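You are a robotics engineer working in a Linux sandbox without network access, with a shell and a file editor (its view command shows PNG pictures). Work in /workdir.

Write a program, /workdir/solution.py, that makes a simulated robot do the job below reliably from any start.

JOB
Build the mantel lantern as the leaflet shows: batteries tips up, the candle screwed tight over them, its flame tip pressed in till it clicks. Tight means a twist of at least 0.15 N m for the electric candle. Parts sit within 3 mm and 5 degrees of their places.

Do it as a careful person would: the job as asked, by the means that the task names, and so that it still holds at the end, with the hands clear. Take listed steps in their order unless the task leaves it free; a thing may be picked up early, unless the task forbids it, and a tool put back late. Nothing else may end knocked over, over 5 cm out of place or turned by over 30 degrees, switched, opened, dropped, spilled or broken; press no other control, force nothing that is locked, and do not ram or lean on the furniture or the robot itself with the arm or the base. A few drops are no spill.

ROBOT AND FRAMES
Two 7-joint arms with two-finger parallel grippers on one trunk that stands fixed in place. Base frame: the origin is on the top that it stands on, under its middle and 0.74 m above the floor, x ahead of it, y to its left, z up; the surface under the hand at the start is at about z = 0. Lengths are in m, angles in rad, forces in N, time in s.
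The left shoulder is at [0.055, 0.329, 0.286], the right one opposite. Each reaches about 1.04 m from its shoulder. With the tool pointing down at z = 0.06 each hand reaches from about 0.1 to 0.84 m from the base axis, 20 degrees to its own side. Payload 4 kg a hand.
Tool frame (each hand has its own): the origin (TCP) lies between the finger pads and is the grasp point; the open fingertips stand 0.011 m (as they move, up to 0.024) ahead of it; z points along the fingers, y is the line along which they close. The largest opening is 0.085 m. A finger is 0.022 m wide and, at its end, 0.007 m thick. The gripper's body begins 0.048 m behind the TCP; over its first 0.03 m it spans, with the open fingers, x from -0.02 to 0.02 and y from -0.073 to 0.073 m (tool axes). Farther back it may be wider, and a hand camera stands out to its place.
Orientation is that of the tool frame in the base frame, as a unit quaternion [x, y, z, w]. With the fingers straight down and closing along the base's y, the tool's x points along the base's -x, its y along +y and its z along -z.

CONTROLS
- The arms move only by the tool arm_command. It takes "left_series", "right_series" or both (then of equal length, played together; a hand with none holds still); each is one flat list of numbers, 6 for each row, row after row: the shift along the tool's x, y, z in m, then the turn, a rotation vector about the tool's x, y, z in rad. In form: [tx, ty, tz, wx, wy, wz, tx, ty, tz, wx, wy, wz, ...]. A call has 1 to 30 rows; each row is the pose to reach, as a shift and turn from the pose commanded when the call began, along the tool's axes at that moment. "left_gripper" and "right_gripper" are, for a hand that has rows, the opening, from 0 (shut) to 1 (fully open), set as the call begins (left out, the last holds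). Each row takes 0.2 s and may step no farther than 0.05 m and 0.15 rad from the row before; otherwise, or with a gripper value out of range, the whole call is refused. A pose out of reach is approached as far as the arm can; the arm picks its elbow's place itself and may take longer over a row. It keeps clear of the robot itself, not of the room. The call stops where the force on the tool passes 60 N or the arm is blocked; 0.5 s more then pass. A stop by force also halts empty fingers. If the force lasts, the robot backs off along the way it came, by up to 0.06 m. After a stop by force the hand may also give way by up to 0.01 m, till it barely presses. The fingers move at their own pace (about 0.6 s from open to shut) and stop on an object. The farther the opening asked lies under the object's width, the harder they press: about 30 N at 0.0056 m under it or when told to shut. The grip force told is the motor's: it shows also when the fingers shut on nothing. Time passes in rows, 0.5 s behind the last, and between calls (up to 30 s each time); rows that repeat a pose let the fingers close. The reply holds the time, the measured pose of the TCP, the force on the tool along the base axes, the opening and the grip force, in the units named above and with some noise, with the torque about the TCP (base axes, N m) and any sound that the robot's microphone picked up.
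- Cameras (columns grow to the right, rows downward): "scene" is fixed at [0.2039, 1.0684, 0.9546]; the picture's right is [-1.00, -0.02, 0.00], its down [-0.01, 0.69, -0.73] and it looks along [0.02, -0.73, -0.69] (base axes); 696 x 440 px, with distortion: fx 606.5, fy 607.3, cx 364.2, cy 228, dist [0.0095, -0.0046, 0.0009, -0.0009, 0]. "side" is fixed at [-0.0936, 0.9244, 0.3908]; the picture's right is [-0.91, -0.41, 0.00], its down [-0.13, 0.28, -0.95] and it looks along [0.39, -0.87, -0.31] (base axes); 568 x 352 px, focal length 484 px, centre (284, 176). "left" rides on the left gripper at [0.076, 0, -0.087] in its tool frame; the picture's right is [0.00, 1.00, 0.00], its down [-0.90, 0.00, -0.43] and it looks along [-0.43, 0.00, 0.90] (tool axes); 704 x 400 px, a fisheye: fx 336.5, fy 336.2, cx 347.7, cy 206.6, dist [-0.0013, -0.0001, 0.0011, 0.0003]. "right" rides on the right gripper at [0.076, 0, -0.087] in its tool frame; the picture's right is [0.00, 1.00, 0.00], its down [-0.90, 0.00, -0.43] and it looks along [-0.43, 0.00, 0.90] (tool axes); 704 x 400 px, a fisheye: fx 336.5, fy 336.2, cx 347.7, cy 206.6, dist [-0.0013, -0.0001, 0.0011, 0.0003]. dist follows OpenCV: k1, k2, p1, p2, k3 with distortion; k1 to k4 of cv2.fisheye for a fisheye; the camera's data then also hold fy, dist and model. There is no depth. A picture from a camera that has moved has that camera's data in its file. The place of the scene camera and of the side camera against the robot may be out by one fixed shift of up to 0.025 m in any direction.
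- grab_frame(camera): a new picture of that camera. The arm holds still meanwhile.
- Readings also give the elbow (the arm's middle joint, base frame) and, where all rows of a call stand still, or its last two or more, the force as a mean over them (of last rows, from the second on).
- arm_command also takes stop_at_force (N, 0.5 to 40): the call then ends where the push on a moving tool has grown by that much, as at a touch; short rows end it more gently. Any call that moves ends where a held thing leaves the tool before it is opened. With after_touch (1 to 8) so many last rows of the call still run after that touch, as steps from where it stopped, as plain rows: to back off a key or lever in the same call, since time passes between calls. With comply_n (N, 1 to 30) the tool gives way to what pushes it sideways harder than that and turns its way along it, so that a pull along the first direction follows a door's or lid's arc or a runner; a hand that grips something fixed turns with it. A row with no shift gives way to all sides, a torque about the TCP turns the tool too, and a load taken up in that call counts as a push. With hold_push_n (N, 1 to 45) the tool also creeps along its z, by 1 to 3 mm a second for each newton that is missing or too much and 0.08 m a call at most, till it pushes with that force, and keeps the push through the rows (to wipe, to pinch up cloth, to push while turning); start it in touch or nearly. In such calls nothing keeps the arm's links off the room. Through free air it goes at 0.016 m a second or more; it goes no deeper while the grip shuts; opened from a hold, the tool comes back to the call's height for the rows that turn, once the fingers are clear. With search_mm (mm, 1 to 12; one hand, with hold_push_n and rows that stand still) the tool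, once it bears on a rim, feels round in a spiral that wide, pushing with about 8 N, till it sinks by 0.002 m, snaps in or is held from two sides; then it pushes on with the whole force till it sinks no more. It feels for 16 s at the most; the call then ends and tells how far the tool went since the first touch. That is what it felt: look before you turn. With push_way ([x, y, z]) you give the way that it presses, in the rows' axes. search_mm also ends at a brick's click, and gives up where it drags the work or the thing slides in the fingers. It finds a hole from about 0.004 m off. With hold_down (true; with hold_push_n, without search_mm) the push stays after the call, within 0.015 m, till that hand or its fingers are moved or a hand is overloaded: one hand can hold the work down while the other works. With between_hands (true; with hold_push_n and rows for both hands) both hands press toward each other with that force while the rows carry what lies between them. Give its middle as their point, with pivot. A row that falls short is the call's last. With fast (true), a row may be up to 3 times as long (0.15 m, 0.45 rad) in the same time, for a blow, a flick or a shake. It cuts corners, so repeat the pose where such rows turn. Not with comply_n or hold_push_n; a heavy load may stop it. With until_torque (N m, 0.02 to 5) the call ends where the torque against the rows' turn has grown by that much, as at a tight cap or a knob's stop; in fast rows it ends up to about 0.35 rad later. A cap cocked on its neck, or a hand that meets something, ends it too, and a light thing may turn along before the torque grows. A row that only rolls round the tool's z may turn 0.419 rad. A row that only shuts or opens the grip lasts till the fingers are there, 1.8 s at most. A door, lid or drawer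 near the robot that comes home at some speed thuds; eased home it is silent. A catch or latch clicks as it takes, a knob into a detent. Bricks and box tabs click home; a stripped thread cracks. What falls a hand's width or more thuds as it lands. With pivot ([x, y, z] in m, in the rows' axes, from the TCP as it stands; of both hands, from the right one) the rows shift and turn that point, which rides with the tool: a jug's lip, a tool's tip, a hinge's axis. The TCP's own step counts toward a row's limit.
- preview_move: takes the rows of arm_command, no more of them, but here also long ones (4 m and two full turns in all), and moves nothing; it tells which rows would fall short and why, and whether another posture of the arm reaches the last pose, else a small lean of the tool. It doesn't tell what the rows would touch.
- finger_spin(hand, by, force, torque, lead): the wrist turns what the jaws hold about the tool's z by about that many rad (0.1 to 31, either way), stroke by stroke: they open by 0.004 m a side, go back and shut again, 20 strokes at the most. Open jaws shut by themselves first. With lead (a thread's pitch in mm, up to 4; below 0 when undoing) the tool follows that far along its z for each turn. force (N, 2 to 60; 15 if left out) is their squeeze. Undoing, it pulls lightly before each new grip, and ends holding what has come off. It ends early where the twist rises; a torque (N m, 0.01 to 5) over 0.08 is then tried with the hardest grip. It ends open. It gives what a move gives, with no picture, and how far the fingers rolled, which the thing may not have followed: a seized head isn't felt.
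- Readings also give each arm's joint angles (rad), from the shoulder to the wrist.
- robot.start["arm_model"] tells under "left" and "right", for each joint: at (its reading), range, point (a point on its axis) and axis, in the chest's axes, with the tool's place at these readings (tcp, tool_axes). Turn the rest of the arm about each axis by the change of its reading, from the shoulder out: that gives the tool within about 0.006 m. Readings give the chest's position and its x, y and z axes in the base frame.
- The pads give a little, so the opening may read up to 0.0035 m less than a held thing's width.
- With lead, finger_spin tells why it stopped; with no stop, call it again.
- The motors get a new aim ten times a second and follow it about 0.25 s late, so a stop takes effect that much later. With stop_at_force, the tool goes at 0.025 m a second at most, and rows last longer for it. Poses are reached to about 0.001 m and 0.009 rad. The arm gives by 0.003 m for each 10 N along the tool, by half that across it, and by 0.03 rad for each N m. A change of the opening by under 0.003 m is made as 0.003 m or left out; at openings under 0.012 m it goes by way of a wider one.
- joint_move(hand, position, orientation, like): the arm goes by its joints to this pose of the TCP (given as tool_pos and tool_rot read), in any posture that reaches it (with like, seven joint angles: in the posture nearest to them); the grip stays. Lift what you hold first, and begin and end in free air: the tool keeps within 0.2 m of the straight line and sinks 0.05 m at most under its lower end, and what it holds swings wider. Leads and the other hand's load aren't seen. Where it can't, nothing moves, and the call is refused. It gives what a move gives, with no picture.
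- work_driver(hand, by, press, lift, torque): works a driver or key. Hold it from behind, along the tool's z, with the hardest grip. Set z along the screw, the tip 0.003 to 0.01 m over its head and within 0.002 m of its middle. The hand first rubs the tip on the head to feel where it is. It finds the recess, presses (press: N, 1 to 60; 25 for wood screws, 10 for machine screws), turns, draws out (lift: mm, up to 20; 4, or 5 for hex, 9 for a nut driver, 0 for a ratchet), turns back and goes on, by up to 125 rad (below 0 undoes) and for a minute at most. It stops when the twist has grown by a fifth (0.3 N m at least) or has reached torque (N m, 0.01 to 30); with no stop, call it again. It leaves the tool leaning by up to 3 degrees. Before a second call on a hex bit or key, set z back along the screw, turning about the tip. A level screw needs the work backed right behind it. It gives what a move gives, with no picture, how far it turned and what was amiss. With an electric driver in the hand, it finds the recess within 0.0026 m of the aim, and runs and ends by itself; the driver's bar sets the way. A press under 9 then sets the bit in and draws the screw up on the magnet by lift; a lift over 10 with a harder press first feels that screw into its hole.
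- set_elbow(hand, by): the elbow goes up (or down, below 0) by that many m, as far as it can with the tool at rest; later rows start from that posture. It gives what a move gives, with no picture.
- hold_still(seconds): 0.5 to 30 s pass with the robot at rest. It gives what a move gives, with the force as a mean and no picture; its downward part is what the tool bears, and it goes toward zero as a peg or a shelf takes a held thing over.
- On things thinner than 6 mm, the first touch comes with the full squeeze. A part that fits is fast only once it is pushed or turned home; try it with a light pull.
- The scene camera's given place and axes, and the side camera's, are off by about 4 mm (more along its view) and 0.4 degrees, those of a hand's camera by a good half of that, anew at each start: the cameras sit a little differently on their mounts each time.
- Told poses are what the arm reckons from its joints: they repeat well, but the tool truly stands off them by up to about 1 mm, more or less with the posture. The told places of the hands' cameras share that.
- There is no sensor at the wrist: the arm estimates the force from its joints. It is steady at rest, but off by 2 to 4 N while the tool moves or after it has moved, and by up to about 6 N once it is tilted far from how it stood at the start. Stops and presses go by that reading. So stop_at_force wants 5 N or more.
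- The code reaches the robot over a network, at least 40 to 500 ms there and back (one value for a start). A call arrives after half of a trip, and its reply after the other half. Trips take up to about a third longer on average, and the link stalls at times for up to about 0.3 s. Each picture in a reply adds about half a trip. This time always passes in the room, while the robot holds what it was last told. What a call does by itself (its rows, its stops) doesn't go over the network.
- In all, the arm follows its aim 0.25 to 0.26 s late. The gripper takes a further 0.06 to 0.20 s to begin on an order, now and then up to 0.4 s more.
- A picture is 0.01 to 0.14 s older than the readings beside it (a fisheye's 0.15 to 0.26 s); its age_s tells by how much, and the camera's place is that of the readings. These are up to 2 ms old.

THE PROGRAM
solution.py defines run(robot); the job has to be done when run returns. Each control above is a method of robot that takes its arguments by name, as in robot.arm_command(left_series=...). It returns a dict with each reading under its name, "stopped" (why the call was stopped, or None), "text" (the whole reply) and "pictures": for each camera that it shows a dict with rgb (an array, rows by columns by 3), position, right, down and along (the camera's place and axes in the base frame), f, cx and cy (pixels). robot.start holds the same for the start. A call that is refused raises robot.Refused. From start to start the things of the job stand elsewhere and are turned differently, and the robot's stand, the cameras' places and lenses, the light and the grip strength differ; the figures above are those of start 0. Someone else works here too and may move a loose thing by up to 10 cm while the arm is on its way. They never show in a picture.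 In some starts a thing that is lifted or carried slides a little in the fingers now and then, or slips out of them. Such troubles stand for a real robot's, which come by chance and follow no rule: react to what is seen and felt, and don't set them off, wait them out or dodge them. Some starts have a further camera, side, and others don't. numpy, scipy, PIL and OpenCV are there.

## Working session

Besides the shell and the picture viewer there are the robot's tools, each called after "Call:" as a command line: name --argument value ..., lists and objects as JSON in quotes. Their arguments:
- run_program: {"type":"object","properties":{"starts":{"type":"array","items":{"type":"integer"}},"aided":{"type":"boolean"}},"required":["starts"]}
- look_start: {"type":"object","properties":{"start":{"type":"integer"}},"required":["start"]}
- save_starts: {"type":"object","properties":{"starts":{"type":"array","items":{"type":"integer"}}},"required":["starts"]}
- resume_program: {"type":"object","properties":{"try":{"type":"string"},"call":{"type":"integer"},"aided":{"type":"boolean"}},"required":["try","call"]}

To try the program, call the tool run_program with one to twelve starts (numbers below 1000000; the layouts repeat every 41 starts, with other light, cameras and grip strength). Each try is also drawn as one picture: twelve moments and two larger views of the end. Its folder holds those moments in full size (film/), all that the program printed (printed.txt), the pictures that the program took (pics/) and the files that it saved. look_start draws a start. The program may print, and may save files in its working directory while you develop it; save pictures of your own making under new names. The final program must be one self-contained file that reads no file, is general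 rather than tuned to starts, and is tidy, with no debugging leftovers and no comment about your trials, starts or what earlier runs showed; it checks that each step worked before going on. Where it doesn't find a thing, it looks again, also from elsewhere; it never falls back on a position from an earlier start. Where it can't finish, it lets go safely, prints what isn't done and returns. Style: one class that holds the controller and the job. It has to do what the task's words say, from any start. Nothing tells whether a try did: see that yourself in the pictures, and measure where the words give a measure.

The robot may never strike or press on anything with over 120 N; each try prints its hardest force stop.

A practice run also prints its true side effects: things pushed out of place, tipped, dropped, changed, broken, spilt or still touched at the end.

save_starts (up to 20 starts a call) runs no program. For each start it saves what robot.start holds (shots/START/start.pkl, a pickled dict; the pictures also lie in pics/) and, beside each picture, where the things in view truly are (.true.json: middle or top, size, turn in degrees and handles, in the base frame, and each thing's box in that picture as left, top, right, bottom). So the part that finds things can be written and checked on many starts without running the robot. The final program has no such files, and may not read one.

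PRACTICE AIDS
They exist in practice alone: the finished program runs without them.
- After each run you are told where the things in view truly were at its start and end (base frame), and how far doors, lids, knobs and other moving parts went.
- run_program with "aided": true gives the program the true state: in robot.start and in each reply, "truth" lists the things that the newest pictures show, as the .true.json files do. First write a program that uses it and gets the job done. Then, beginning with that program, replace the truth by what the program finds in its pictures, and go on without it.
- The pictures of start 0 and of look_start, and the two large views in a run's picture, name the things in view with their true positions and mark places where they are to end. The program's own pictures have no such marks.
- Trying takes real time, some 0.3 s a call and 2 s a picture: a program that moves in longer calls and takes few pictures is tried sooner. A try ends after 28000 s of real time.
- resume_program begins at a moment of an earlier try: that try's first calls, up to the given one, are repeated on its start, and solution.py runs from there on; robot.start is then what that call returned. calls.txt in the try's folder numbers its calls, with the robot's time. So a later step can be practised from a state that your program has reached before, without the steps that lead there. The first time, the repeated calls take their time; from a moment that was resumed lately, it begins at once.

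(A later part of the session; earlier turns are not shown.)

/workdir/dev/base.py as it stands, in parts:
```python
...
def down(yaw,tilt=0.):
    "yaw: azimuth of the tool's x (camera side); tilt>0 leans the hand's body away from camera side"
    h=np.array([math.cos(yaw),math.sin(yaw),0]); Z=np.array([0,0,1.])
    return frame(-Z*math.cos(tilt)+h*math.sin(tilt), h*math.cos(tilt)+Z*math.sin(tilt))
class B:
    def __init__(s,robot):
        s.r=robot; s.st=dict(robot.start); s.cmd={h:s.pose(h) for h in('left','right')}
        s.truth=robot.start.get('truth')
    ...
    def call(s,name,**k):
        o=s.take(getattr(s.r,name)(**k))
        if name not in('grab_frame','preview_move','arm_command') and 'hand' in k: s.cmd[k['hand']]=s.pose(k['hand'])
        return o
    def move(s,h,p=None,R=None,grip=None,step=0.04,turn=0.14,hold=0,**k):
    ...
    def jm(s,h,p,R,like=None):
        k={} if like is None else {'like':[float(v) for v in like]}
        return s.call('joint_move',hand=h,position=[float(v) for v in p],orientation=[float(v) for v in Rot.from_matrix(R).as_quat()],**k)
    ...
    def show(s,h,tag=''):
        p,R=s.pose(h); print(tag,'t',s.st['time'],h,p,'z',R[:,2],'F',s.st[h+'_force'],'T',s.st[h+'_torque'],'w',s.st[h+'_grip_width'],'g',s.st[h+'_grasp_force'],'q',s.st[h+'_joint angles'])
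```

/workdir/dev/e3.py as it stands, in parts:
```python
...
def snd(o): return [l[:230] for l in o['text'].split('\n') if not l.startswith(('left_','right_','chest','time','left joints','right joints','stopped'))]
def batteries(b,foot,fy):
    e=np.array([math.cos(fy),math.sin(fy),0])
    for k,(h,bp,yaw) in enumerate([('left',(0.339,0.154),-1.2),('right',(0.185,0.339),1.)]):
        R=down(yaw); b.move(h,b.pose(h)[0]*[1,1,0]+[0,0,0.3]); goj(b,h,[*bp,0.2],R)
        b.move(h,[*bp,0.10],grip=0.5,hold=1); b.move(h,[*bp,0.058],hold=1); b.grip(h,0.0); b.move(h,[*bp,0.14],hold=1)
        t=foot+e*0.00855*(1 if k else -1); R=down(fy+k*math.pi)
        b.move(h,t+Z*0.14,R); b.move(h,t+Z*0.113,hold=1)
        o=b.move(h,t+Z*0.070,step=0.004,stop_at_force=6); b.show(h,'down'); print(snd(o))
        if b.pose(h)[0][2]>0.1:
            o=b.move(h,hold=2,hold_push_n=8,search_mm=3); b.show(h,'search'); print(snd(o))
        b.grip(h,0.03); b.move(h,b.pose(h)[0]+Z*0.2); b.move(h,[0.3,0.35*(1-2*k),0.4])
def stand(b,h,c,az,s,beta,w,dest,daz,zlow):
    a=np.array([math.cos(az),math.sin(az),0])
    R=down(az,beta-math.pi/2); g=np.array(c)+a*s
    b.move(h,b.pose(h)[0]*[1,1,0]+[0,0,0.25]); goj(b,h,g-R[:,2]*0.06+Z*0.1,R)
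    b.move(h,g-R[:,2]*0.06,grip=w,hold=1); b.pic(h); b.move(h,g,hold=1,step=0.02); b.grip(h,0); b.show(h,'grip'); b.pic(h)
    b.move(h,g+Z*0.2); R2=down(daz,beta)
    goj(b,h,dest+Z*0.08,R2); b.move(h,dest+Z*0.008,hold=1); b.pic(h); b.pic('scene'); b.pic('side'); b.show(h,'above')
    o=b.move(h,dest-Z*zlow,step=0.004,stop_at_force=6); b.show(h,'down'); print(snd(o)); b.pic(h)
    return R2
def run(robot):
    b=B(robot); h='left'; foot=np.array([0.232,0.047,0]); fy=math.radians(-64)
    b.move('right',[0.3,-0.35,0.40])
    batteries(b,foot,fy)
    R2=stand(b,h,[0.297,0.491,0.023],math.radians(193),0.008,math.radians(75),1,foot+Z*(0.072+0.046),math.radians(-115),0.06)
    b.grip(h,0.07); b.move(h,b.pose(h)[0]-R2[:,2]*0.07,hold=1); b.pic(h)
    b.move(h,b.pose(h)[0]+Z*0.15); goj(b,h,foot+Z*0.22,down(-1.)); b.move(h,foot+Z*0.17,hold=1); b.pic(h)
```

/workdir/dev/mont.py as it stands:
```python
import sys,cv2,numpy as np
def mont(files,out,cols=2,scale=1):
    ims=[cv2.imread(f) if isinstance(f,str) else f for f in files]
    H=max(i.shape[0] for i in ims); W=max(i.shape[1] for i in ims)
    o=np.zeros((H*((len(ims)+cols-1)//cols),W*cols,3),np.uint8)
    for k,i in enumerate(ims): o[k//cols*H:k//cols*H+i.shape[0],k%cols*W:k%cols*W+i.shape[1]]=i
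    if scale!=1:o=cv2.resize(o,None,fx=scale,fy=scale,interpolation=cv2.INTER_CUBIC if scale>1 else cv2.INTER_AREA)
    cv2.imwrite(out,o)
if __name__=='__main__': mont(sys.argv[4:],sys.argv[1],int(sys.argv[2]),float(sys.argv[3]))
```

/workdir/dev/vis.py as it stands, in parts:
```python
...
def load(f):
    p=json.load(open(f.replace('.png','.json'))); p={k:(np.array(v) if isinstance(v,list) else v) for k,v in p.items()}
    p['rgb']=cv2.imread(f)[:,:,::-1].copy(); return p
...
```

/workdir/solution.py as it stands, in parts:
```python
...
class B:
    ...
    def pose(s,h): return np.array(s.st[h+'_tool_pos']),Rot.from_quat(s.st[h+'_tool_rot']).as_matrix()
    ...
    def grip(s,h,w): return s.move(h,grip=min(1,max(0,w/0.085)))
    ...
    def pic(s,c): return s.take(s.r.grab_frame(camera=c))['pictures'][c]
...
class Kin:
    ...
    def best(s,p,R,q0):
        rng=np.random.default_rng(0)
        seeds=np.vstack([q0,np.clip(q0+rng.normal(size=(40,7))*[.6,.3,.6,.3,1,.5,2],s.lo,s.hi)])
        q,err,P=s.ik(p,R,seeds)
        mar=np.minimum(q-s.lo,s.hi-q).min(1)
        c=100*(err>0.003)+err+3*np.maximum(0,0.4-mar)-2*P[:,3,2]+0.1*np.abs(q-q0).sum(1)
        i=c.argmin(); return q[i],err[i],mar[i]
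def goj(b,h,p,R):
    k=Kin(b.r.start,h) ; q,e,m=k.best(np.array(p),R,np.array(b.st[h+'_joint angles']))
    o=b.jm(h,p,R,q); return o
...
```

```bash
cd /workdir; python3 - <<'E'
s=open('dev/e3.py').read()
s=s.replace("[('left',(0.339,0.154),-1.2),('right',(0.185,0.339),1.)]","[('left',(0.376,0.269),-1.2),('left',(0.408,0.124),-1.)]")
s=s.replace("R=down(fy+k*math.pi)","R=down(fy-math.pi)").replace("; b.move(h,[0.3,0.35*(1-2*k),0.4])","")
s=s.replace("foot=np.array([0.232,0.047,0]); fy=math.radians(-64)","foot=np.array([0.260,-0.038,0]); fy=math.radians(158)")
s=s.replace("[0.297,0.491,0.023],math.radians(193)","[0.316,0.393,0.023],math.radians(27)").replace("math.radians(-115)","math.radians(-80)")
s=s.replace("[0.3,-0.35,0.40]","[0.3,-0.45,0.40]")
open('dev/e3.py','w').write(s)
E
cat > dev/mk.sh <<'E'
cat dev/base.py dev/kin.py $@ | sed 's/; print(.jm.,q.*; return o/; return o/; s/,.q.,s.st\[h+._joint angles.\]//; s/print(.stopped.,o\[.stopped.\])/print("stopped",o["stopped"][:90])/' > solution.py
E
sh dev/mk.sh dev/e3.py
```

```text
(no output)
```

Call:
run_program --starts '[6]'

```text
start 6: the program crashed; ended at 89 s after 34 calls; force stops 0; side effects: ml candle is still touched; picture: runs/007_start6/film.png
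truly, at the start (base frame, m): lantern foot middle [0.26, -0.038, 0.025], turned 158.0 degrees; battery middle [0.376, 0.269, 0.025], turned -142.0 degrees; battery middle [0.408, 0.124, 0.025], turned -176.0 degrees; frosted glass chimney middle [0.24, -0.235, 0.068], turned -51.0 degrees; lantern roof middle [0.377, -0.242, 0.025], turned 63.0 degrees; electric candle middle [0.316, 0.393, 0.023], turned -153.0 degrees; flame tip middle [0.295, 0.178, 0.007], turned -58.0 degrees; leaflet middle [0.563, 0.008, 0.133], turned -85.0 degrees; parts block middle [0.24, 0.185, 0.009], turned -90.0 degrees
truly, at the end (base frame, m): lantern foot middle [0.26, -0.038, 0.025], turned 158.0 degrees; battery middle [0.25, -0.028, 0.056], turned -118.0 degrees; battery middle [0.026, -0.063, 0.007], turned -18.0 degrees; frosted glass chimney middle [0.24, -0.235, 0.068], turned -51.0 degrees; lantern roof middle [0.377, -0.242, 0.025], turned 63.0 degrees; electric candle middle [0.315, 0.393, 0.222], turned 105.0 degrees; flame tip middle [0.295, 0.178, 0.007], turned -58.0 degrees; parts block middle [0.24, 0.185, 0.009], turned -90.0 degrees
stopped stopped in row 3 (left hand): the force on the tool changed by as much as was asked; the c
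down t 19.7 left [ 0.2701 -0.0422  0.1078] z [ 0. -0. -1.] F [-2.0, 0.8, 1.7] T [-0.17, -0.19, 0.09] w 0.014 g 40.8
[]
search t 36.9 left [ 0.2699 -0.04    0.1074] z [-0.0008 -0.0039 -1.    ] F [-5.1, -1.4, 9.0] T [-0.09, -0.01, 0.03] w 0.014 g 40.3
['the left tool went since the first touch: [-0.0001, 0.002, -0.0004]']
stopped stopped in row 2 (left hand): the force on the tool changed by as much as was asked; the c
down t 55.5 left [ 0.2521 -0.0358  0.1205] z [ 0.0035 -0.0027 -1.    ] F [-1.6, 1.0, 2.5] T [-0.03, -0.12, -0.03] w 0.0137 g 41.4
[]
search t 72.7 left [ 0.2529 -0.0391  0.1207] z [ 0.0066 -0.0075 -1.    ] F [-0.2, 0.5, 9.2] T [-0.24, -0.11, -0.01] w 0.0137 g 40.6
['the left tool went since the first touch: [0.0003, -0.0037, 0.0]']
grip t 86.3 left [0.3227 0.3968 0.0237] z [-0.2325 -0.1189 -0.9653] F [-1.9, 0.9, 1.6] T [-0.16, -0.31, 0.1] w 0.0451 g 40.5
Traceback (most recent call last):
  File "solution.py", line 118, in run
    R2=stand(b,h,[0.316,0.393,0.023],math.radians(27),0.008,math.radians(75),1,foot+Z*(0.072+0.046),math.radians(-80),0.06)
  File "solution.py", line 111, in stand
    goj(b,h,dest+Z*0.08,R2); b.move(h,dest+Z*0.008,hold=1); b.pic(h); b.pic('scene'); b.pic('side'); b.show(h,'above')
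    ~~~^^^^^^^^^^^^^^^^^^^^
  File "solution.py", line 91, in goj
    o=b.jm(h,p,R,q); return o
  File "solution.py", line 46, in jm
    return s.call('joint_move',hand=h,position=[float(v) for v in p],orientation=[float(v) for v in Rot.from_matrix(R).as_quat()],**k)
           ~~~~~~^^^^^^^^^^^^^^^^^^^^^^^^^^^^^^^^^^^^^^^^^^^^^^^^^^^^^^^^^^^^^^^^^^^^^^^^^^^^^^^^^^^^^^^^^^^^^^^^^^^^^^^^^^^^^^^^^^^^^
  File "solution.py", line 21, in call
    o=s.take(getattr(s.r,name)(**k))
             ~~~~~~~~~~~~~~~~~^^^^^
Refused: it found no way there; nothing moved
```

```bash
cd /workdir; ls runs/007_start6/film; cat runs/007_start6/calls.txt | tr '\n' ';'; python3 -c "
import cv2
im=cv2.imread('runs/007_start6/film.png'); print(im.shape); cv2.imwrite('v/a.png',im)"
```

```text
00_0s.png
01_9s.png
02_15s.png
03_15s.png
04_37s.png
05_45s.png
06_51s.png
07_73s.png
08_81s.png
09_81s.png
10_86s.png
11_89s.png
1 2.2 s arm_command;2 3.3 s arm_command;3 9.2 s joint_move;4 10.7 s arm_command;5 12.0 s arm_command;6 13.2 s arm_command;7 14.7 s arm_command;8 17.2 s arm_command;9 18.3 s arm_command;10 19.7 s arm_command;11 36.9 s arm_command;12 38.6 s arm_command;13 40.4 s arm_command;14 41.3 s arm_command;15 45.4 s joint_move;16 46.9 s arm_command;17 48.1 s arm_command;18 49.9 s arm_command;19 51.4 s arm_command;20 53.2 s arm_command;21 54.3 s arm_command;22 55.5 s arm_command;23 72.7 s arm_command;24 74.2 s arm_command;25 75.9 s arm_command;26 76.9 s arm_command;27 81.2 s joint_move;28 82.7 s arm_command;29 82.8 s grab_frame;30 84.4 s arm_command;31 86.3 s arm_command;32 86.5 s grab_frame;33 88.3 s arm_command;(1000, 1280, 3)
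```

View /workdir/v/a.png

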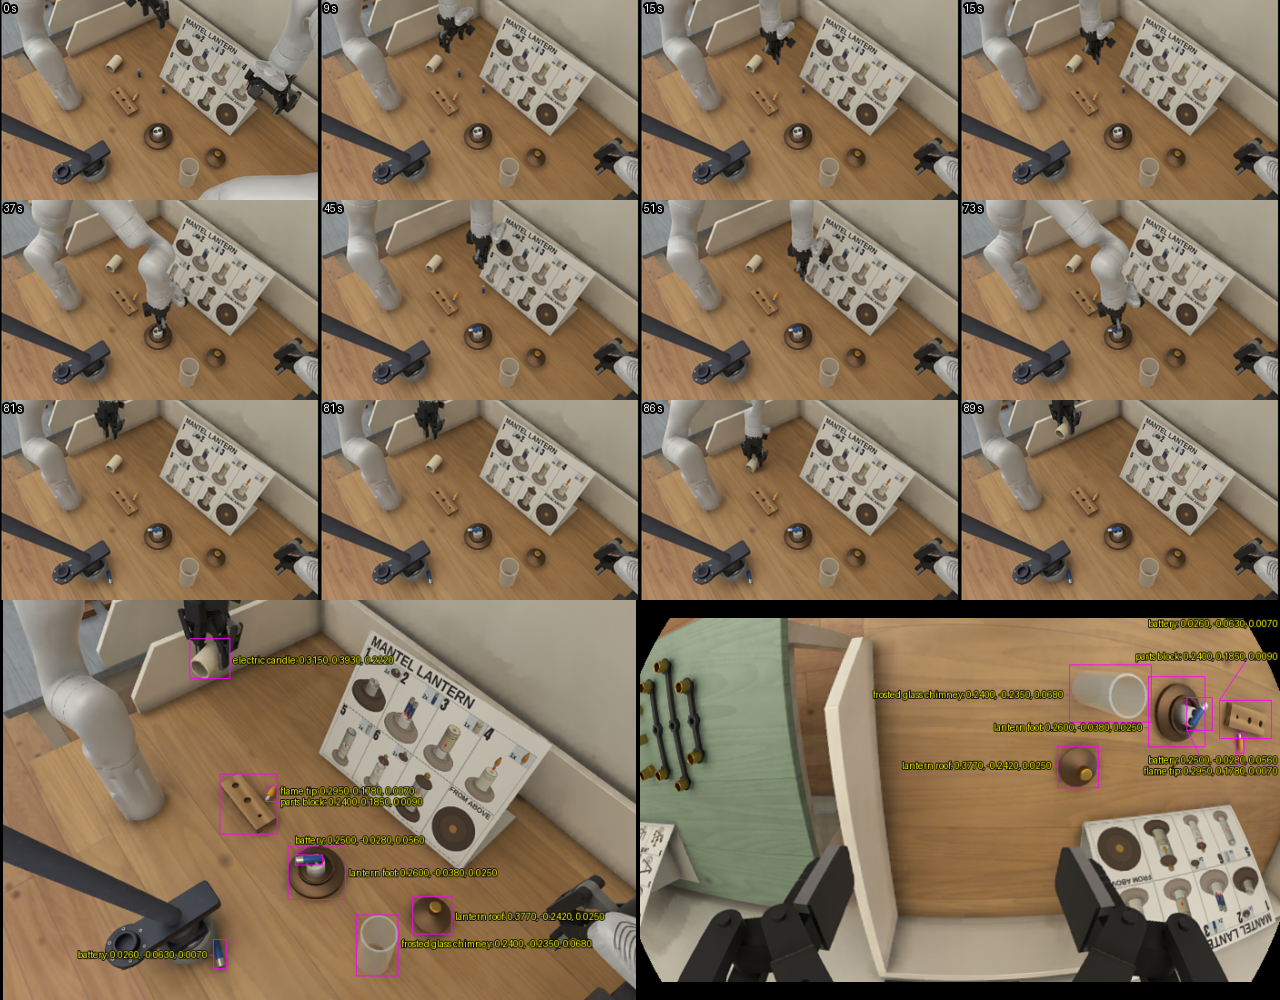

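```bash
cd /workdir
python3 - <<'E'
s=open('dev/e3.py').read()
s=s.replace("    batteries(b,foot,fy)\n","").replace("math.radians(-80)","math.radians(-125)")
s=s.replace("b.move(h,dest+Z*0.008,hold=1); b.pic(h); b.pic('scene'); b.pic('side')","b.move(h,dest+Z*0.008,hold=1); fix(b,h,dest+Z*0.008); b.pic(h); b.pic('scene'); b.pic('side')")
s=s.replace("o=b.move(h,dest-Z*zlow,","o=b.move(h,b.cmd[h][0]-Z*zlow,")
s=s.replace("b.move(h,g,hold=1,step=0.02); b.grip","b.move(h,g,hold=1,step=0.02); fix(b,h,g); b.grip")
s=s.replace("def batteries","def fix(b,h,p):\n    for i in range(2): b.move(h,b.cmd[h][0]+p-b.pose(h)[0],hold=1)\ndef batteries")
open('dev/e3.py','w').write(s)
E
sh dev/mk.sh dev/e3.py
```

```text
(no output)
```

Call:
run_program --starts '[6]'

```text
start 6: the program ran to its end; ended at 53 s after 27 calls; force stops 0; side effects: none; picture: runs/008_start6/film.png
truly, at the start (base frame, m): lantern foot middle [0.26, -0.038, 0.025], turned 158.0 degrees; battery middle [0.376, 0.269, 0.025], turned -142.0 degrees; battery middle [0.408, 0.124, 0.025], turned -176.0 degrees; frosted glass chimney middle [0.24, -0.235, 0.068], turned -51.0 degrees; lantern roof middle [0.377, -0.242, 0.025], turned 63.0 degrees; electric candle middle [0.316, 0.393, 0.023], turned -153.0 degrees; flame tip middle [0.295, 0.178, 0.007], turned -58.0 degrees; leaflet middle [0.563, 0.008, 0.133], turned -85.0 degrees; parts block middle [0.24, 0.185, 0.009], turned -90.0 degrees
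truly, at the end (base frame, m): lantern foot middle [0.26, -0.038, 0.025], turned 158.0 degrees; battery middle [0.376, 0.269, 0.025], turned -142.0 degrees; battery middle [0.408, 0.124, 0.025], turned -176.0 degrees; frosted glass chimney middle [0.24, -0.235, 0.068], turned -51.0 degrees; lantern roof middle [0.377, -0.242, 0.025], turned 63.0 degrees; electric candle middle [0.26, -0.038, 0.062], turned 55.0 degrees; flame tip middle [0.295, 0.178, 0.007], turned -58.0 degrees; parts block middle [0.24, 0.185, 0.009], turned -90.0 degrees; leaflet middle [0.563, 0.008, 0.133], turned -85.0 degrees
grip t 19.6 left [0.3238 0.3966 0.0236] z [-0.2292 -0.1161 -0.9664] F [-0.3, 1.0, 4.0] T [-0.09, 0.01, 0.02] w 0.0451 g 40.9
above t 34.1 left [ 0.2596 -0.038   0.1258] z [-0.554  -0.7904 -0.2614] F [1.8, 2.4, -1.0] T [-0.15, -0.14, -0.3] w 0.0451 g 40.9
stopped stopped in row 15 (left hand): the force on the tool changed by as much as was asked; the 
down t 38.6 left [ 0.2596 -0.0374  0.0722] z [-0.5545 -0.7913 -0.2577] F [1.0, 1.4, -0.3] T [0.0, -0.04, -0.07] w 0.0451 g 41.1
[]
```

```bash
cd /workdir; python3 dev/mont.py v/a.png 3 0.8 $(ls runs/008_start6/pics/*.png | grep -v 000_); ls runs/008_start6/pics/*.png | grep -v 000_ | tr '\n' ' '
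cat > dev/e4.py <<'E'
Z=np.array([0,0,1.])
def snd(o): return [l[:330] for l in o['text'].split('\n') if not l.startswith(('left_','right_','chest','time','left joints','right joints'))]
def fix(b,h,p):
    for i in range(2): b.move(h,b.cmd[h][0]+p-b.pose(h)[0],hold=1)
def run(robot):
    b=B(robot); h='left'; foot=np.array([0.260,-0.038,0])
    b.move(h,foot+Z*0.095,grip=0.8,hold=1); fix(b,h,foot+Z*0.095)
    for k in range(2):
        o=b.call('finger_spin',hand=h,by=12.,force=15,torque=0.25,lead=2.); b.show(h,'spin'); print(snd(o)); print([ (t['centre'],t['yaw']) for t in o['truth'] if t['name'][-4:] in('ndle','foot')])
        b.pic(h); print([ (t['centre'],t['yaw']) for t in b.st['truth'] if t['name'][-4:] in('ndle','foot')])
E
sed -i "s/s.st=dict(robot.start);/s.st=dict(robot.start); assert 'left_tool_pos' in s.st, list(s.st);/" dev/base.py
sh dev/mk.sh dev/e4.py
```

```text
runs/008_start6/pics/006_left.png runs/008_start6/pics/012_left.png runs/008_start6/pics/019_left.png runs/008_start6/pics/020_scene.png runs/008_start6/pics/021_side.png runs/008_start6/pics/023_left.png runs/008_start6/pics/027_left.png runs/008_start6/pics/032_left.png 
```

View /workdir/v/a.png

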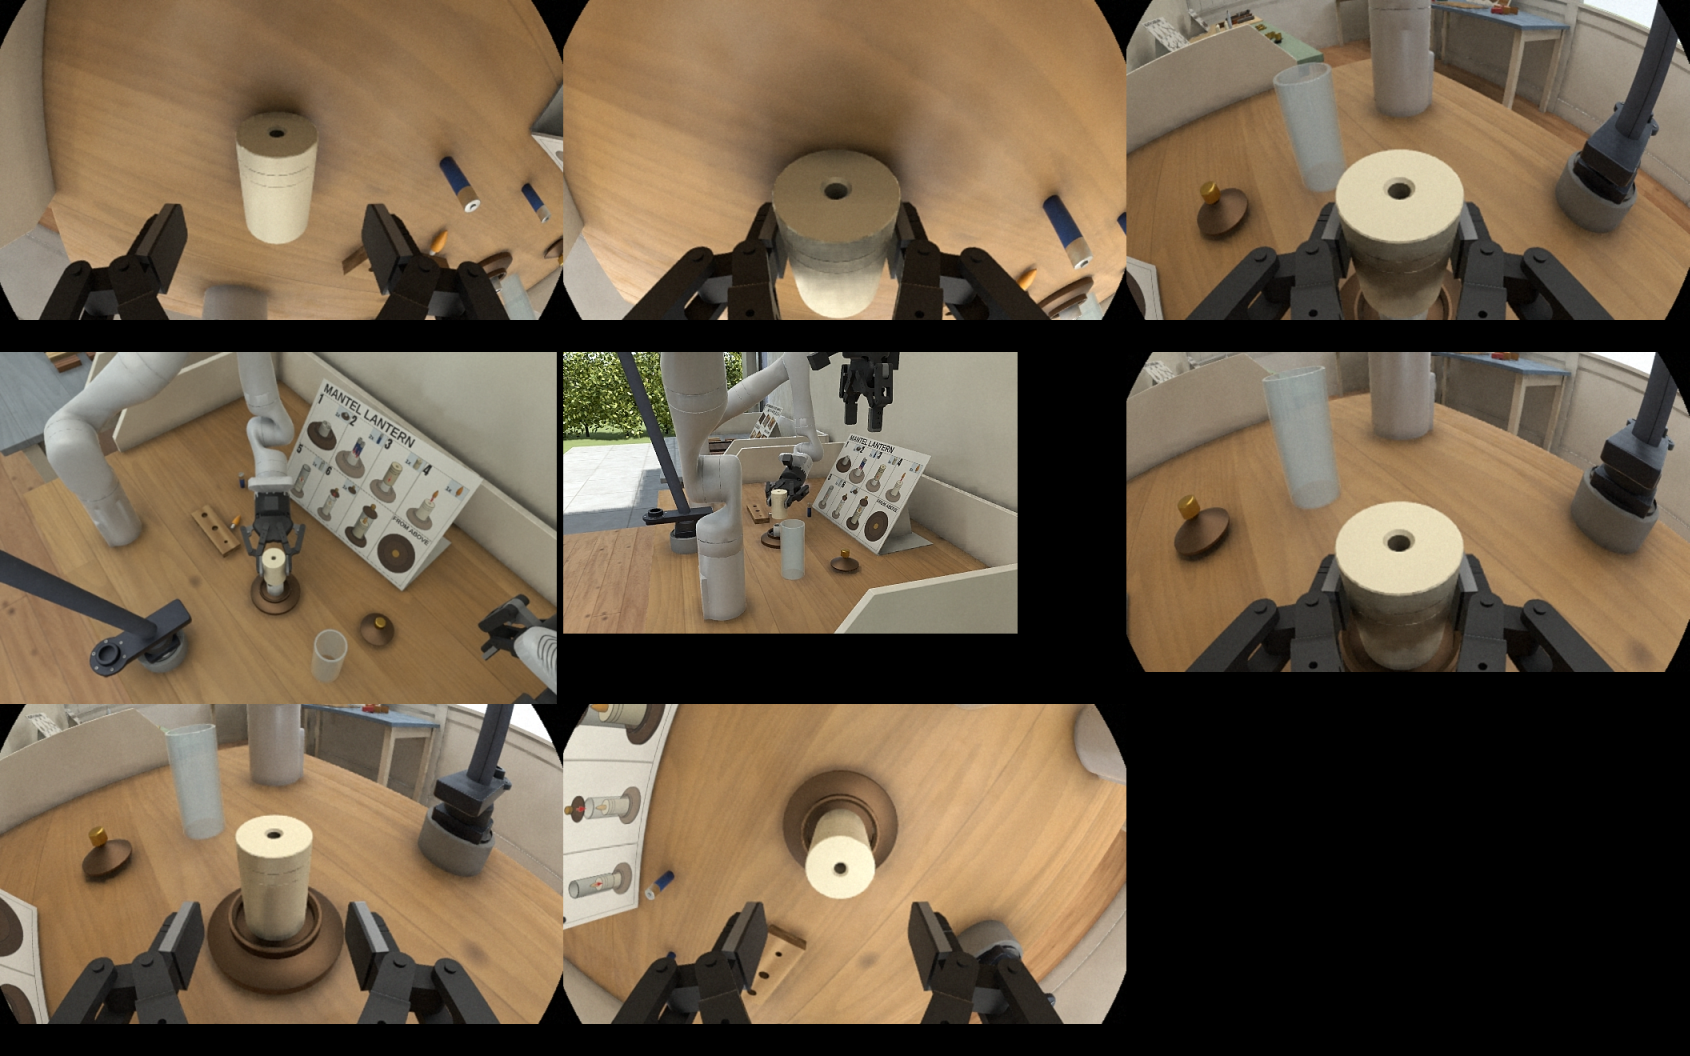

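Call:
resume_program --try "008_start6" --call 26 --aided true

```text
start 6: the program ran to its end; ended at 119 s after 7 calls; force stops 0; side effects: none; picture: runs/009_start6/film.png
truly, at the start (base frame, m): lantern foot middle [0.26, -0.038, 0.025], turned 158.0 degrees; battery middle [0.376, 0.269, 0.025], turned -142.0 degrees; battery middle [0.408, 0.124, 0.025], turned -176.0 degrees; frosted glass chimney middle [0.24, -0.235, 0.068], turned -51.0 degrees; lantern roof middle [0.377, -0.242, 0.025], turned 63.0 degrees; electric candle middle [0.316, 0.393, 0.023], turned -153.0 degrees; flame tip middle [0.295, 0.178, 0.007], turned -58.0 degrees; leaflet middle [0.563, 0.008, 0.133], turned -85.0 degrees; parts block middle [0.24, 0.185, 0.009], turned -90.0 degrees
truly, at the end (base frame, m): lantern foot middle [0.26, -0.038, 0.025], turned 158.0 degrees; battery middle [0.376, 0.269, 0.025], turned -142.0 degrees; battery middle [0.408, 0.124, 0.025], turned -176.0 degrees; frosted glass chimney middle [0.24, -0.235, 0.068], turned -51.0 degrees; lantern roof middle [0.377, -0.242, 0.025], turned 63.0 degrees; electric candle middle [0.26, -0.038, 0.058], turned 58.0 degrees; flame tip middle [0.295, 0.178, 0.007], turned -58.0 degrees; parts block middle [0.24, 0.185, 0.009], turned -90.0 degrees; leaflet middle [0.563, 0.008, 0.133], turned -85.0 degrees
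spin t 106.0 left [ 0.2586 -0.0386  0.0931] z [ 0.0085 -0.008  -0.9999] F [-0.7, 0.3, 0.7] T [-0.06, -0.12, 0.02] w 0.0675 g 0.1
['fingers rolled: 12.008', 'strokes: 5']
[([0.26, -0.038, 0.025], 158.0), ([0.26, -0.038, 0.058], 88.0)]
[([0.26, -0.038, 0.025], 158.0), ([0.26, -0.038, 0.058], 88.0)]
spin t 118.9 left [ 0.2587 -0.0387  0.0931] z [ 0.0027 -0.0125 -0.9999] F [-1.3, 1.3, 0.6] T [-0.24, -0.22, 0.07] w 0.0675 g 0.1
['fingers rolled: 0.367', 'strokes: 2', 'stopped: the twist at the wrist rose to the torque asked for']
[([0.26, -0.038, 0.025], 158.0), ([0.26, -0.038, 0.058], 58.0)]
[([0.26, -0.038, 0.025], 158.0), ([0.26, -0.038, 0.058], 58.0)]
```

```bash
cd /workdir
tail -3 runs/009_start6/calls.txt
cat > dev/e4.py <<'E'
Z=np.array([0,0,1.])
def snd(o): return [l[:200] for l in o['text'].split('\n') if not l.startswith(('left_','right_','chest','time','left joints','right joints'))]
def fix(b,h,p):
    for i in range(2): b.move(h,b.cmd[h][0]+p-b.pose(h)[0],hold=1)
def tr(b): return [(t['centre'][2],t['yaw']) for t in b.st['truth'] if t['name'][-4:] in('ndle','foot')]
def run(robot):
    b=B(robot); h='left'; foot=np.array([0.260,-0.038,0])
    b.move(h,foot+Z*0.095,grip=0.8,hold=1); fix(b,h,foot+Z*0.095)
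    for by,tq in ((15,.15),(2,.15),(2,.2),(2,.3),(2,.4),(2,.6),(2,.9),(1,1.4)):
        o=b.call('finger_spin',hand=h,by=by,force=15,torque=tq,lead=2.); print(tq,snd(o),tr(b),b.st['left_tool_pos'])
E
sh dev/mk.sh dev/e4.py
```

```text
31 106.1 s grab_frame
32 118.9 s finger_spin
33 119.0 s grab_frame
```

Call:
resume_program --try "008_start6" --call 26 --aided true

```text
start 6: the program ran to its end; ended at 218 s after 11 calls; force stops 0; side effects: none; picture: runs/010_start6/film.png
truly, at the start (base frame, m): lantern foot middle [0.26, -0.038, 0.025], turned 158.0 degrees; battery middle [0.376, 0.269, 0.025], turned -142.0 degrees; battery middle [0.408, 0.124, 0.025], turned -176.0 degrees; frosted glass chimney middle [0.24, -0.235, 0.068], turned -51.0 degrees; lantern roof middle [0.377, -0.242, 0.025], turned 63.0 degrees; electric candle middle [0.316, 0.393, 0.023], turned -153.0 degrees; flame tip middle [0.295, 0.178, 0.007], turned -58.0 degrees; leaflet middle [0.563, 0.008, 0.133], turned -85.0 degrees; parts block middle [0.24, 0.185, 0.009], turned -90.0 degrees
truly, at the end (base frame, m): lantern foot middle [0.26, -0.04, 0.025], turned -89.0 degrees; battery middle [0.376, 0.269, 0.025], turned -142.0 degrees; battery middle [0.408, 0.124, 0.025], turned -176.0 degrees; frosted glass chimney middle [0.24, -0.235, 0.068], turned -51.0 degrees; lantern roof middle [0.377, -0.242, 0.025], turned 63.0 degrees; electric candle middle [0.26, -0.04, 0.058], turned 168.0 degrees; parts block middle [0.24, 0.185, 0.009], turned -90.0 degrees; leaflet middle [0.563, 0.008, 0.133], turned -85.0 degrees
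0.15 ['fingers rolled: 12.147', 'strokes: 6', 'stopped: the twist at the wrist rose to the torque asked for'] [(0.025, 158.0), (0.058, 67.0)] [0.2591, -0.0386, 0.0932]
0.15 ['fingers rolled: 0.0', 'strokes: 2', 'stopped: the twist at the wrist rose to the torque asked for'] [(0.025, 158.0), (0.058, 65.0)] [0.2593, -0.0386, 0.0931]
0.2 ['fingers rolled: 0.017', 'strokes: 2', 'stopped: the twist at the wrist rose to the torque asked for'] [(0.025, 158.0), (0.058, 61.0)] [0.2591, -0.0387, 0.0929]
0.3 ['fingers rolled: 0.017', 'strokes: 2', 'stopped: the twist at the wrist rose to the torque asked for'] [(0.025, 155.0), (0.058, 54.0)] [0.2593, -0.0384, 0.093]
0.4 ['fingers rolled: 0.017', 'strokes: 2', 'stopped: the twist at the wrist rose to the torque asked for'] [(0.025, 141.0), (0.058, 39.0)] [0.2595, -0.0381, 0.0927]
0.6 ['fingers rolled: 2.007', 'strokes: 2'] [(0.025, 47.0), (0.058, -57.0)] [0.2601, -0.038, 0.0923]
0.9 ['fingers rolled: 2.007', 'strokes: 3'] [(0.025, -48.0), (0.058, -152.0)] [0.2592, -0.0378, 0.0914]
1.4 ['fingers rolled: 0.995', 'strokes: 2'] [(0.025, -89.0), (0.058, 168.0)] [0.2579, -0.0406, 0.0918]
```

```bash
cd /workdir
cat > dev/e4.py <<'E'
Z=np.array([0,0,1.])
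def snd(o): return [l[:200] for l in o['text'].split('\n') if not l.startswith(('left_','right_','chest','time','left joints','right joints'))]
def fix(b,h,p):
    for i in range(2): b.move(h,b.cmd[h][0]+p-b.pose(h)[0],hold=1)
def tr(b): return [(t['centre'],t['tilt']) for t in b.st['truth'] if t['name'][-3:] in('tip',)]
def run(robot):
    b=B(robot); h='left'; foot=np.array([0.260,-0.038,0])
    b.move(h,foot+Z*0.25)
    az=math.radians(32); a=np.array([math.cos(az),math.sin(az),0]); beta=math.radians(80)
    R=down(az,beta-math.pi/2); c=np.array([0.295,0.178,0.0072]); g=c-R[:,2]*0.0195
    goj(b,h,g+Z*0.12,R); b.move(h,g+Z*0.04,grip=0.3,hold=1); b.pic(h); b.move(h,g+Z*0.005,hold=1); fix(b,h,g+Z*0.005)
    b.move(h,b.cmd[h][0]-Z*0.012,step=0.002,stop_at_force=5); b.show(h,'touch'); print('planned',g)
    b.move(h,b.pose(h)[0]+Z*0.001); b.grip(h,0); b.show(h,'grip'); b.pic(h); print(tr(b))
    p,R=b.pose(h); off=R.T@(c-a*0.0225-p); ax=R.T@a; print(off,ax)
    b.move(h,g+Z*0.2); R2=down(math.radians(-125),beta); dest=foot+Z*0.101-R2@off
    goj(b,h,dest+Z*0.06,R2); b.move(h,dest,hold=1); fix(b,h,dest); b.pic(h); b.show(h,'above'); print(tr(b),b.pose(h)[1]@ax)
    o=b.move(h,b.cmd[h][0]-Z*0.02,step=0.002,stop_at_force=6); b.show(h,'down'); print(snd(o),b.pose(h)[0]+R2@off); b.pic(h); print(tr(b))
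E
sh dev/mk.sh dev/e4.py; sed -i "s/Kin(b.r.start,h)/Kin(ARM,h)/" solution.py; python3 -c "
import pickle; s=pickle.load(open('shots/6/start.pkl','rb')); print('ARM=',{k:s[k] for k in ('arm_model','chest axes','chest position')})" > dev/arm6.py; cat dev/arm6.py >> solution.py
```

```text
(no output)
```

Call:
resume_program --try "009_start6" --call 32 --aided true

```text
start 6: the program crashed; ended at 143 s after 13 calls; force stops 0; side effects: ml flame is still touched; picture: runs/011_start6/film.png
truly, at the start (base frame, m): lantern foot middle [0.26, -0.038, 0.025], turned 158.0 degrees; battery middle [0.376, 0.269, 0.025], turned -142.0 degrees; battery middle [0.408, 0.124, 0.025], turned -176.0 degrees; frosted glass chimney middle [0.24, -0.235, 0.068], turned -51.0 degrees; lantern roof middle [0.377, -0.242, 0.025], turned 63.0 degrees; electric candle middle [0.316, 0.393, 0.023], turned -153.0 degrees; flame tip middle [0.295, 0.178, 0.007], turned -58.0 degrees; leaflet middle [0.563, 0.008, 0.133], turned -85.0 degrees; parts block middle [0.24, 0.185, 0.009], turned -90.0 degrees
truly, at the end (base frame, m): lantern foot middle [0.26, -0.038, 0.025], turned 158.0 degrees; battery middle [0.376, 0.269, 0.025], turned -142.0 degrees; battery middle [0.408, 0.124, 0.025], turned -176.0 degrees; frosted glass chimney middle [0.24, -0.235, 0.068], turned -51.0 degrees; lantern roof middle [0.377, -0.242, 0.025], turned 63.0 degrees; electric candle middle [0.26, -0.038, 0.058], turned 58.0 degrees; flame tip middle [0.294, 0.178, 0.208], turned -54.0 degrees; parts block middle [0.24, 0.185, 0.009], turned -90.0 degrees; leaflet middle [0.563, 0.008, 0.133], turned -85.0 degrees
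stopped stopped in row 5 (left hand): the force on the tool changed by as much as was asked; the c
touch t 138.3 left [0.2988 0.1802 0.0253] z [-0.1464 -0.0895 -0.9852] F [0.3, 2.4, 2.3] T [-0.37, 0.06, 0.14] w 0.0252 g 0.0
planned [0.2979 0.1798 0.0264]
grip t 140.2 left [0.2987 0.1803 0.0263] z [-0.1464 -0.0895 -0.9852] F [-0.8, 1.0, 1.1] T [-0.19, -0.13, 0.09] w 0.0143 g 41.0
[([0.295, 0.179, 0.007], 90)]
[-0.0232  0.0001  0.0234] [ 0.9852 -0.0015 -0.1716]
Traceback (most recent call last):
  File "solution.py", line 107, in run
    goj(b,h,dest+Z*0.06,R2); b.move(h,dest,hold=1); fix(b,h,dest); b.pic(h); b.show(h,'above'); print(tr(b),b.pose(h)[1]@ax)
    ~~~^^^^^^^^^^^^^^^^^^^^
  File "solution.py", line 91, in goj
    o=b.jm(h,p,R,q); return o
  File "solution.py", line 46, in jm
    return s.call('joint_move',hand=h,position=[float(v) for v in p],orientation=[float(v) for v in Rot.from_matrix(R).as_quat()],**k)
           ~~~~~~^^^^^^^^^^^^^^^^^^^^^^^^^^^^^^^^^^^^^^^^^^^^^^^^^^^^^^^^^^^^^^^^^^^^^^^^^^^^^^^^^^^^^^^^^^^^^^^^^^^^^^^^^^^^^^^^^^^^^
  File "solution.py", line 21, in call
    o=s.take(getattr(s.r,name)(**k))
             ~~~~~~~~~~~~~~~~~^^^^^
Refused: it found no way there; nothing moved
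```

```bash
cd /workdir
tail -2 runs/011_start6/calls.txt
cat > dev/e4.py <<'E'
Z=np.array([0,0,1.])
def snd(o): return [l[:200] for l in o['text'].split('\n') if not l.startswith(('left_','right_','chest','time','left joints','right joints'))]
def fix(b,h,p):
    for i in range(2): b.move(h,b.cmd[h][0]+p-b.pose(h)[0],hold=1)
def tr(b): return [(t['centre'],t['tilt']) for t in b.st['truth'] if t['name'][-3:] in('tip',)]
def run(robot):
    b=B(robot); h='left'; foot=np.array([0.260,-0.038,0]); beta=math.radians(80)
    off=np.array([-0.0232,0.0001,0.0234]); k=Kin(ARM,h); res=[]
    for az in range(-180,180,15):
        R2=down(math.radians(az),beta); dest=foot+Z*0.101-R2@off
        q,e,m=k.best(dest+Z*0.04,R2,np.array(b.st[h+'_joint angles'])); res.append((az,round(e,3),round(m,2)))
    print([(a,float(m)) for a,e,m in res if e<0.003])
    az=max([r for r in res if r[1]<0.003 and r[0]<-70],key=lambda r:r[2])[0]
    R2=down(math.radians(az),beta); dest=foot+Z*0.101-R2@off
    goj(b,h,dest+Z*0.08,R2); b.move(h,dest,hold=1); fix(b,h,dest); b.pic(h); b.show(h,'above'); print(tr(b))
    o=b.move(h,b.cmd[h][0]-Z*0.02,step=0.002,stop_at_force=6); b.show(h,'down'); print(snd(o),b.pose(h)[0]+R2@off); b.pic(h); print(tr(b))
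E
sh dev/mk.sh dev/e4.py dev/arm6.py; sed -i "s/Kin(b.r.start,h)/Kin(ARM,h)/" solution.py
```

```text
43 140.4 s grab_frame
44 142.5 s arm_command
```

Call:
resume_program --try "011_start6" --call 44 --aided true

```text
start 6: the program crashed; ended at 143 s after 1 calls; force stops 0; side effects: ml flame is still touched; picture: runs/012_start6/film.png
truly, at the start (base frame, m): lantern foot middle [0.26, -0.038, 0.025], turned 158.0 degrees; battery middle [0.376, 0.269, 0.025], turned -142.0 degrees; battery middle [0.408, 0.124, 0.025], turned -176.0 degrees; frosted glass chimney middle [0.24, -0.235, 0.068], turned -51.0 degrees; lantern roof middle [0.377, -0.242, 0.025], turned 63.0 degrees; electric candle middle [0.316, 0.393, 0.023], turned -153.0 degrees; flame tip middle [0.295, 0.178, 0.007], turned -58.0 degrees; leaflet middle [0.563, 0.008, 0.133], turned -85.0 degrees; parts block middle [0.24, 0.185, 0.009], turned -90.0 degrees
truly, at the end (base frame, m): lantern foot middle [0.26, -0.038, 0.025], turned 158.0 degrees; battery middle [0.376, 0.269, 0.025], turned -142.0 degrees; battery middle [0.408, 0.124, 0.025], turned -176.0 degrees; frosted glass chimney middle [0.24, -0.235, 0.068], turned -51.0 degrees; lantern roof middle [0.377, -0.242, 0.025], turned 63.0 degrees; electric candle middle [0.26, -0.038, 0.058], turned 58.0 degrees; flame tip middle [0.294, 0.178, 0.208], turned -54.0 degrees; parts block middle [0.24, 0.185, 0.009], turned -90.0 degrees; leaflet middle [0.563, 0.008, 0.133], turned -85.0 degrees
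[(-180, 0.13), (-165, 0.39), (-150, 0.65), (-135, 0.54), (-120, 0.44), (-105, 0.19), (-15, 0.25), (0, 0.51), (15, 0.77), (30, 0.68), (45, 0.39), (60, 0.1)]
Traceback (most recent call last):
  File "solution.py", line 106, in run
    goj(b,h,dest+Z*0.08,R2); b.move(h,dest,hold=1); fix(b,h,dest); b.pic(h); b.show(h,'above'); print(tr(b))
    ~~~^^^^^^^^^^^^^^^^^^^^
  File "solution.py", line 91, in goj
    o=b.jm(h,p,R,q); return o
  File "solution.py", line 46, in jm
    return s.call('joint_move',hand=h,position=[float(v) for v in p],orientation=[float(v) for v in Rot.from_matrix(R).as_quat()],**k)
           ~~~~~~^^^^^^^^^^^^^^^^^^^^^^^^^^^^^^^^^^^^^^^^^^^^^^^^^^^^^^^^^^^^^^^^^^^^^^^^^^^^^^^^^^^^^^^^^^^^^^^^^^^^^^^^^^^^^^^^^^^^^
  File "solution.py", line 21, in call
    o=s.take(getattr(s.r,name)(**k))
             ~~~~~~~~~~~~~~~~~^^^^^
Refused: it found no way there; nothing moved
```

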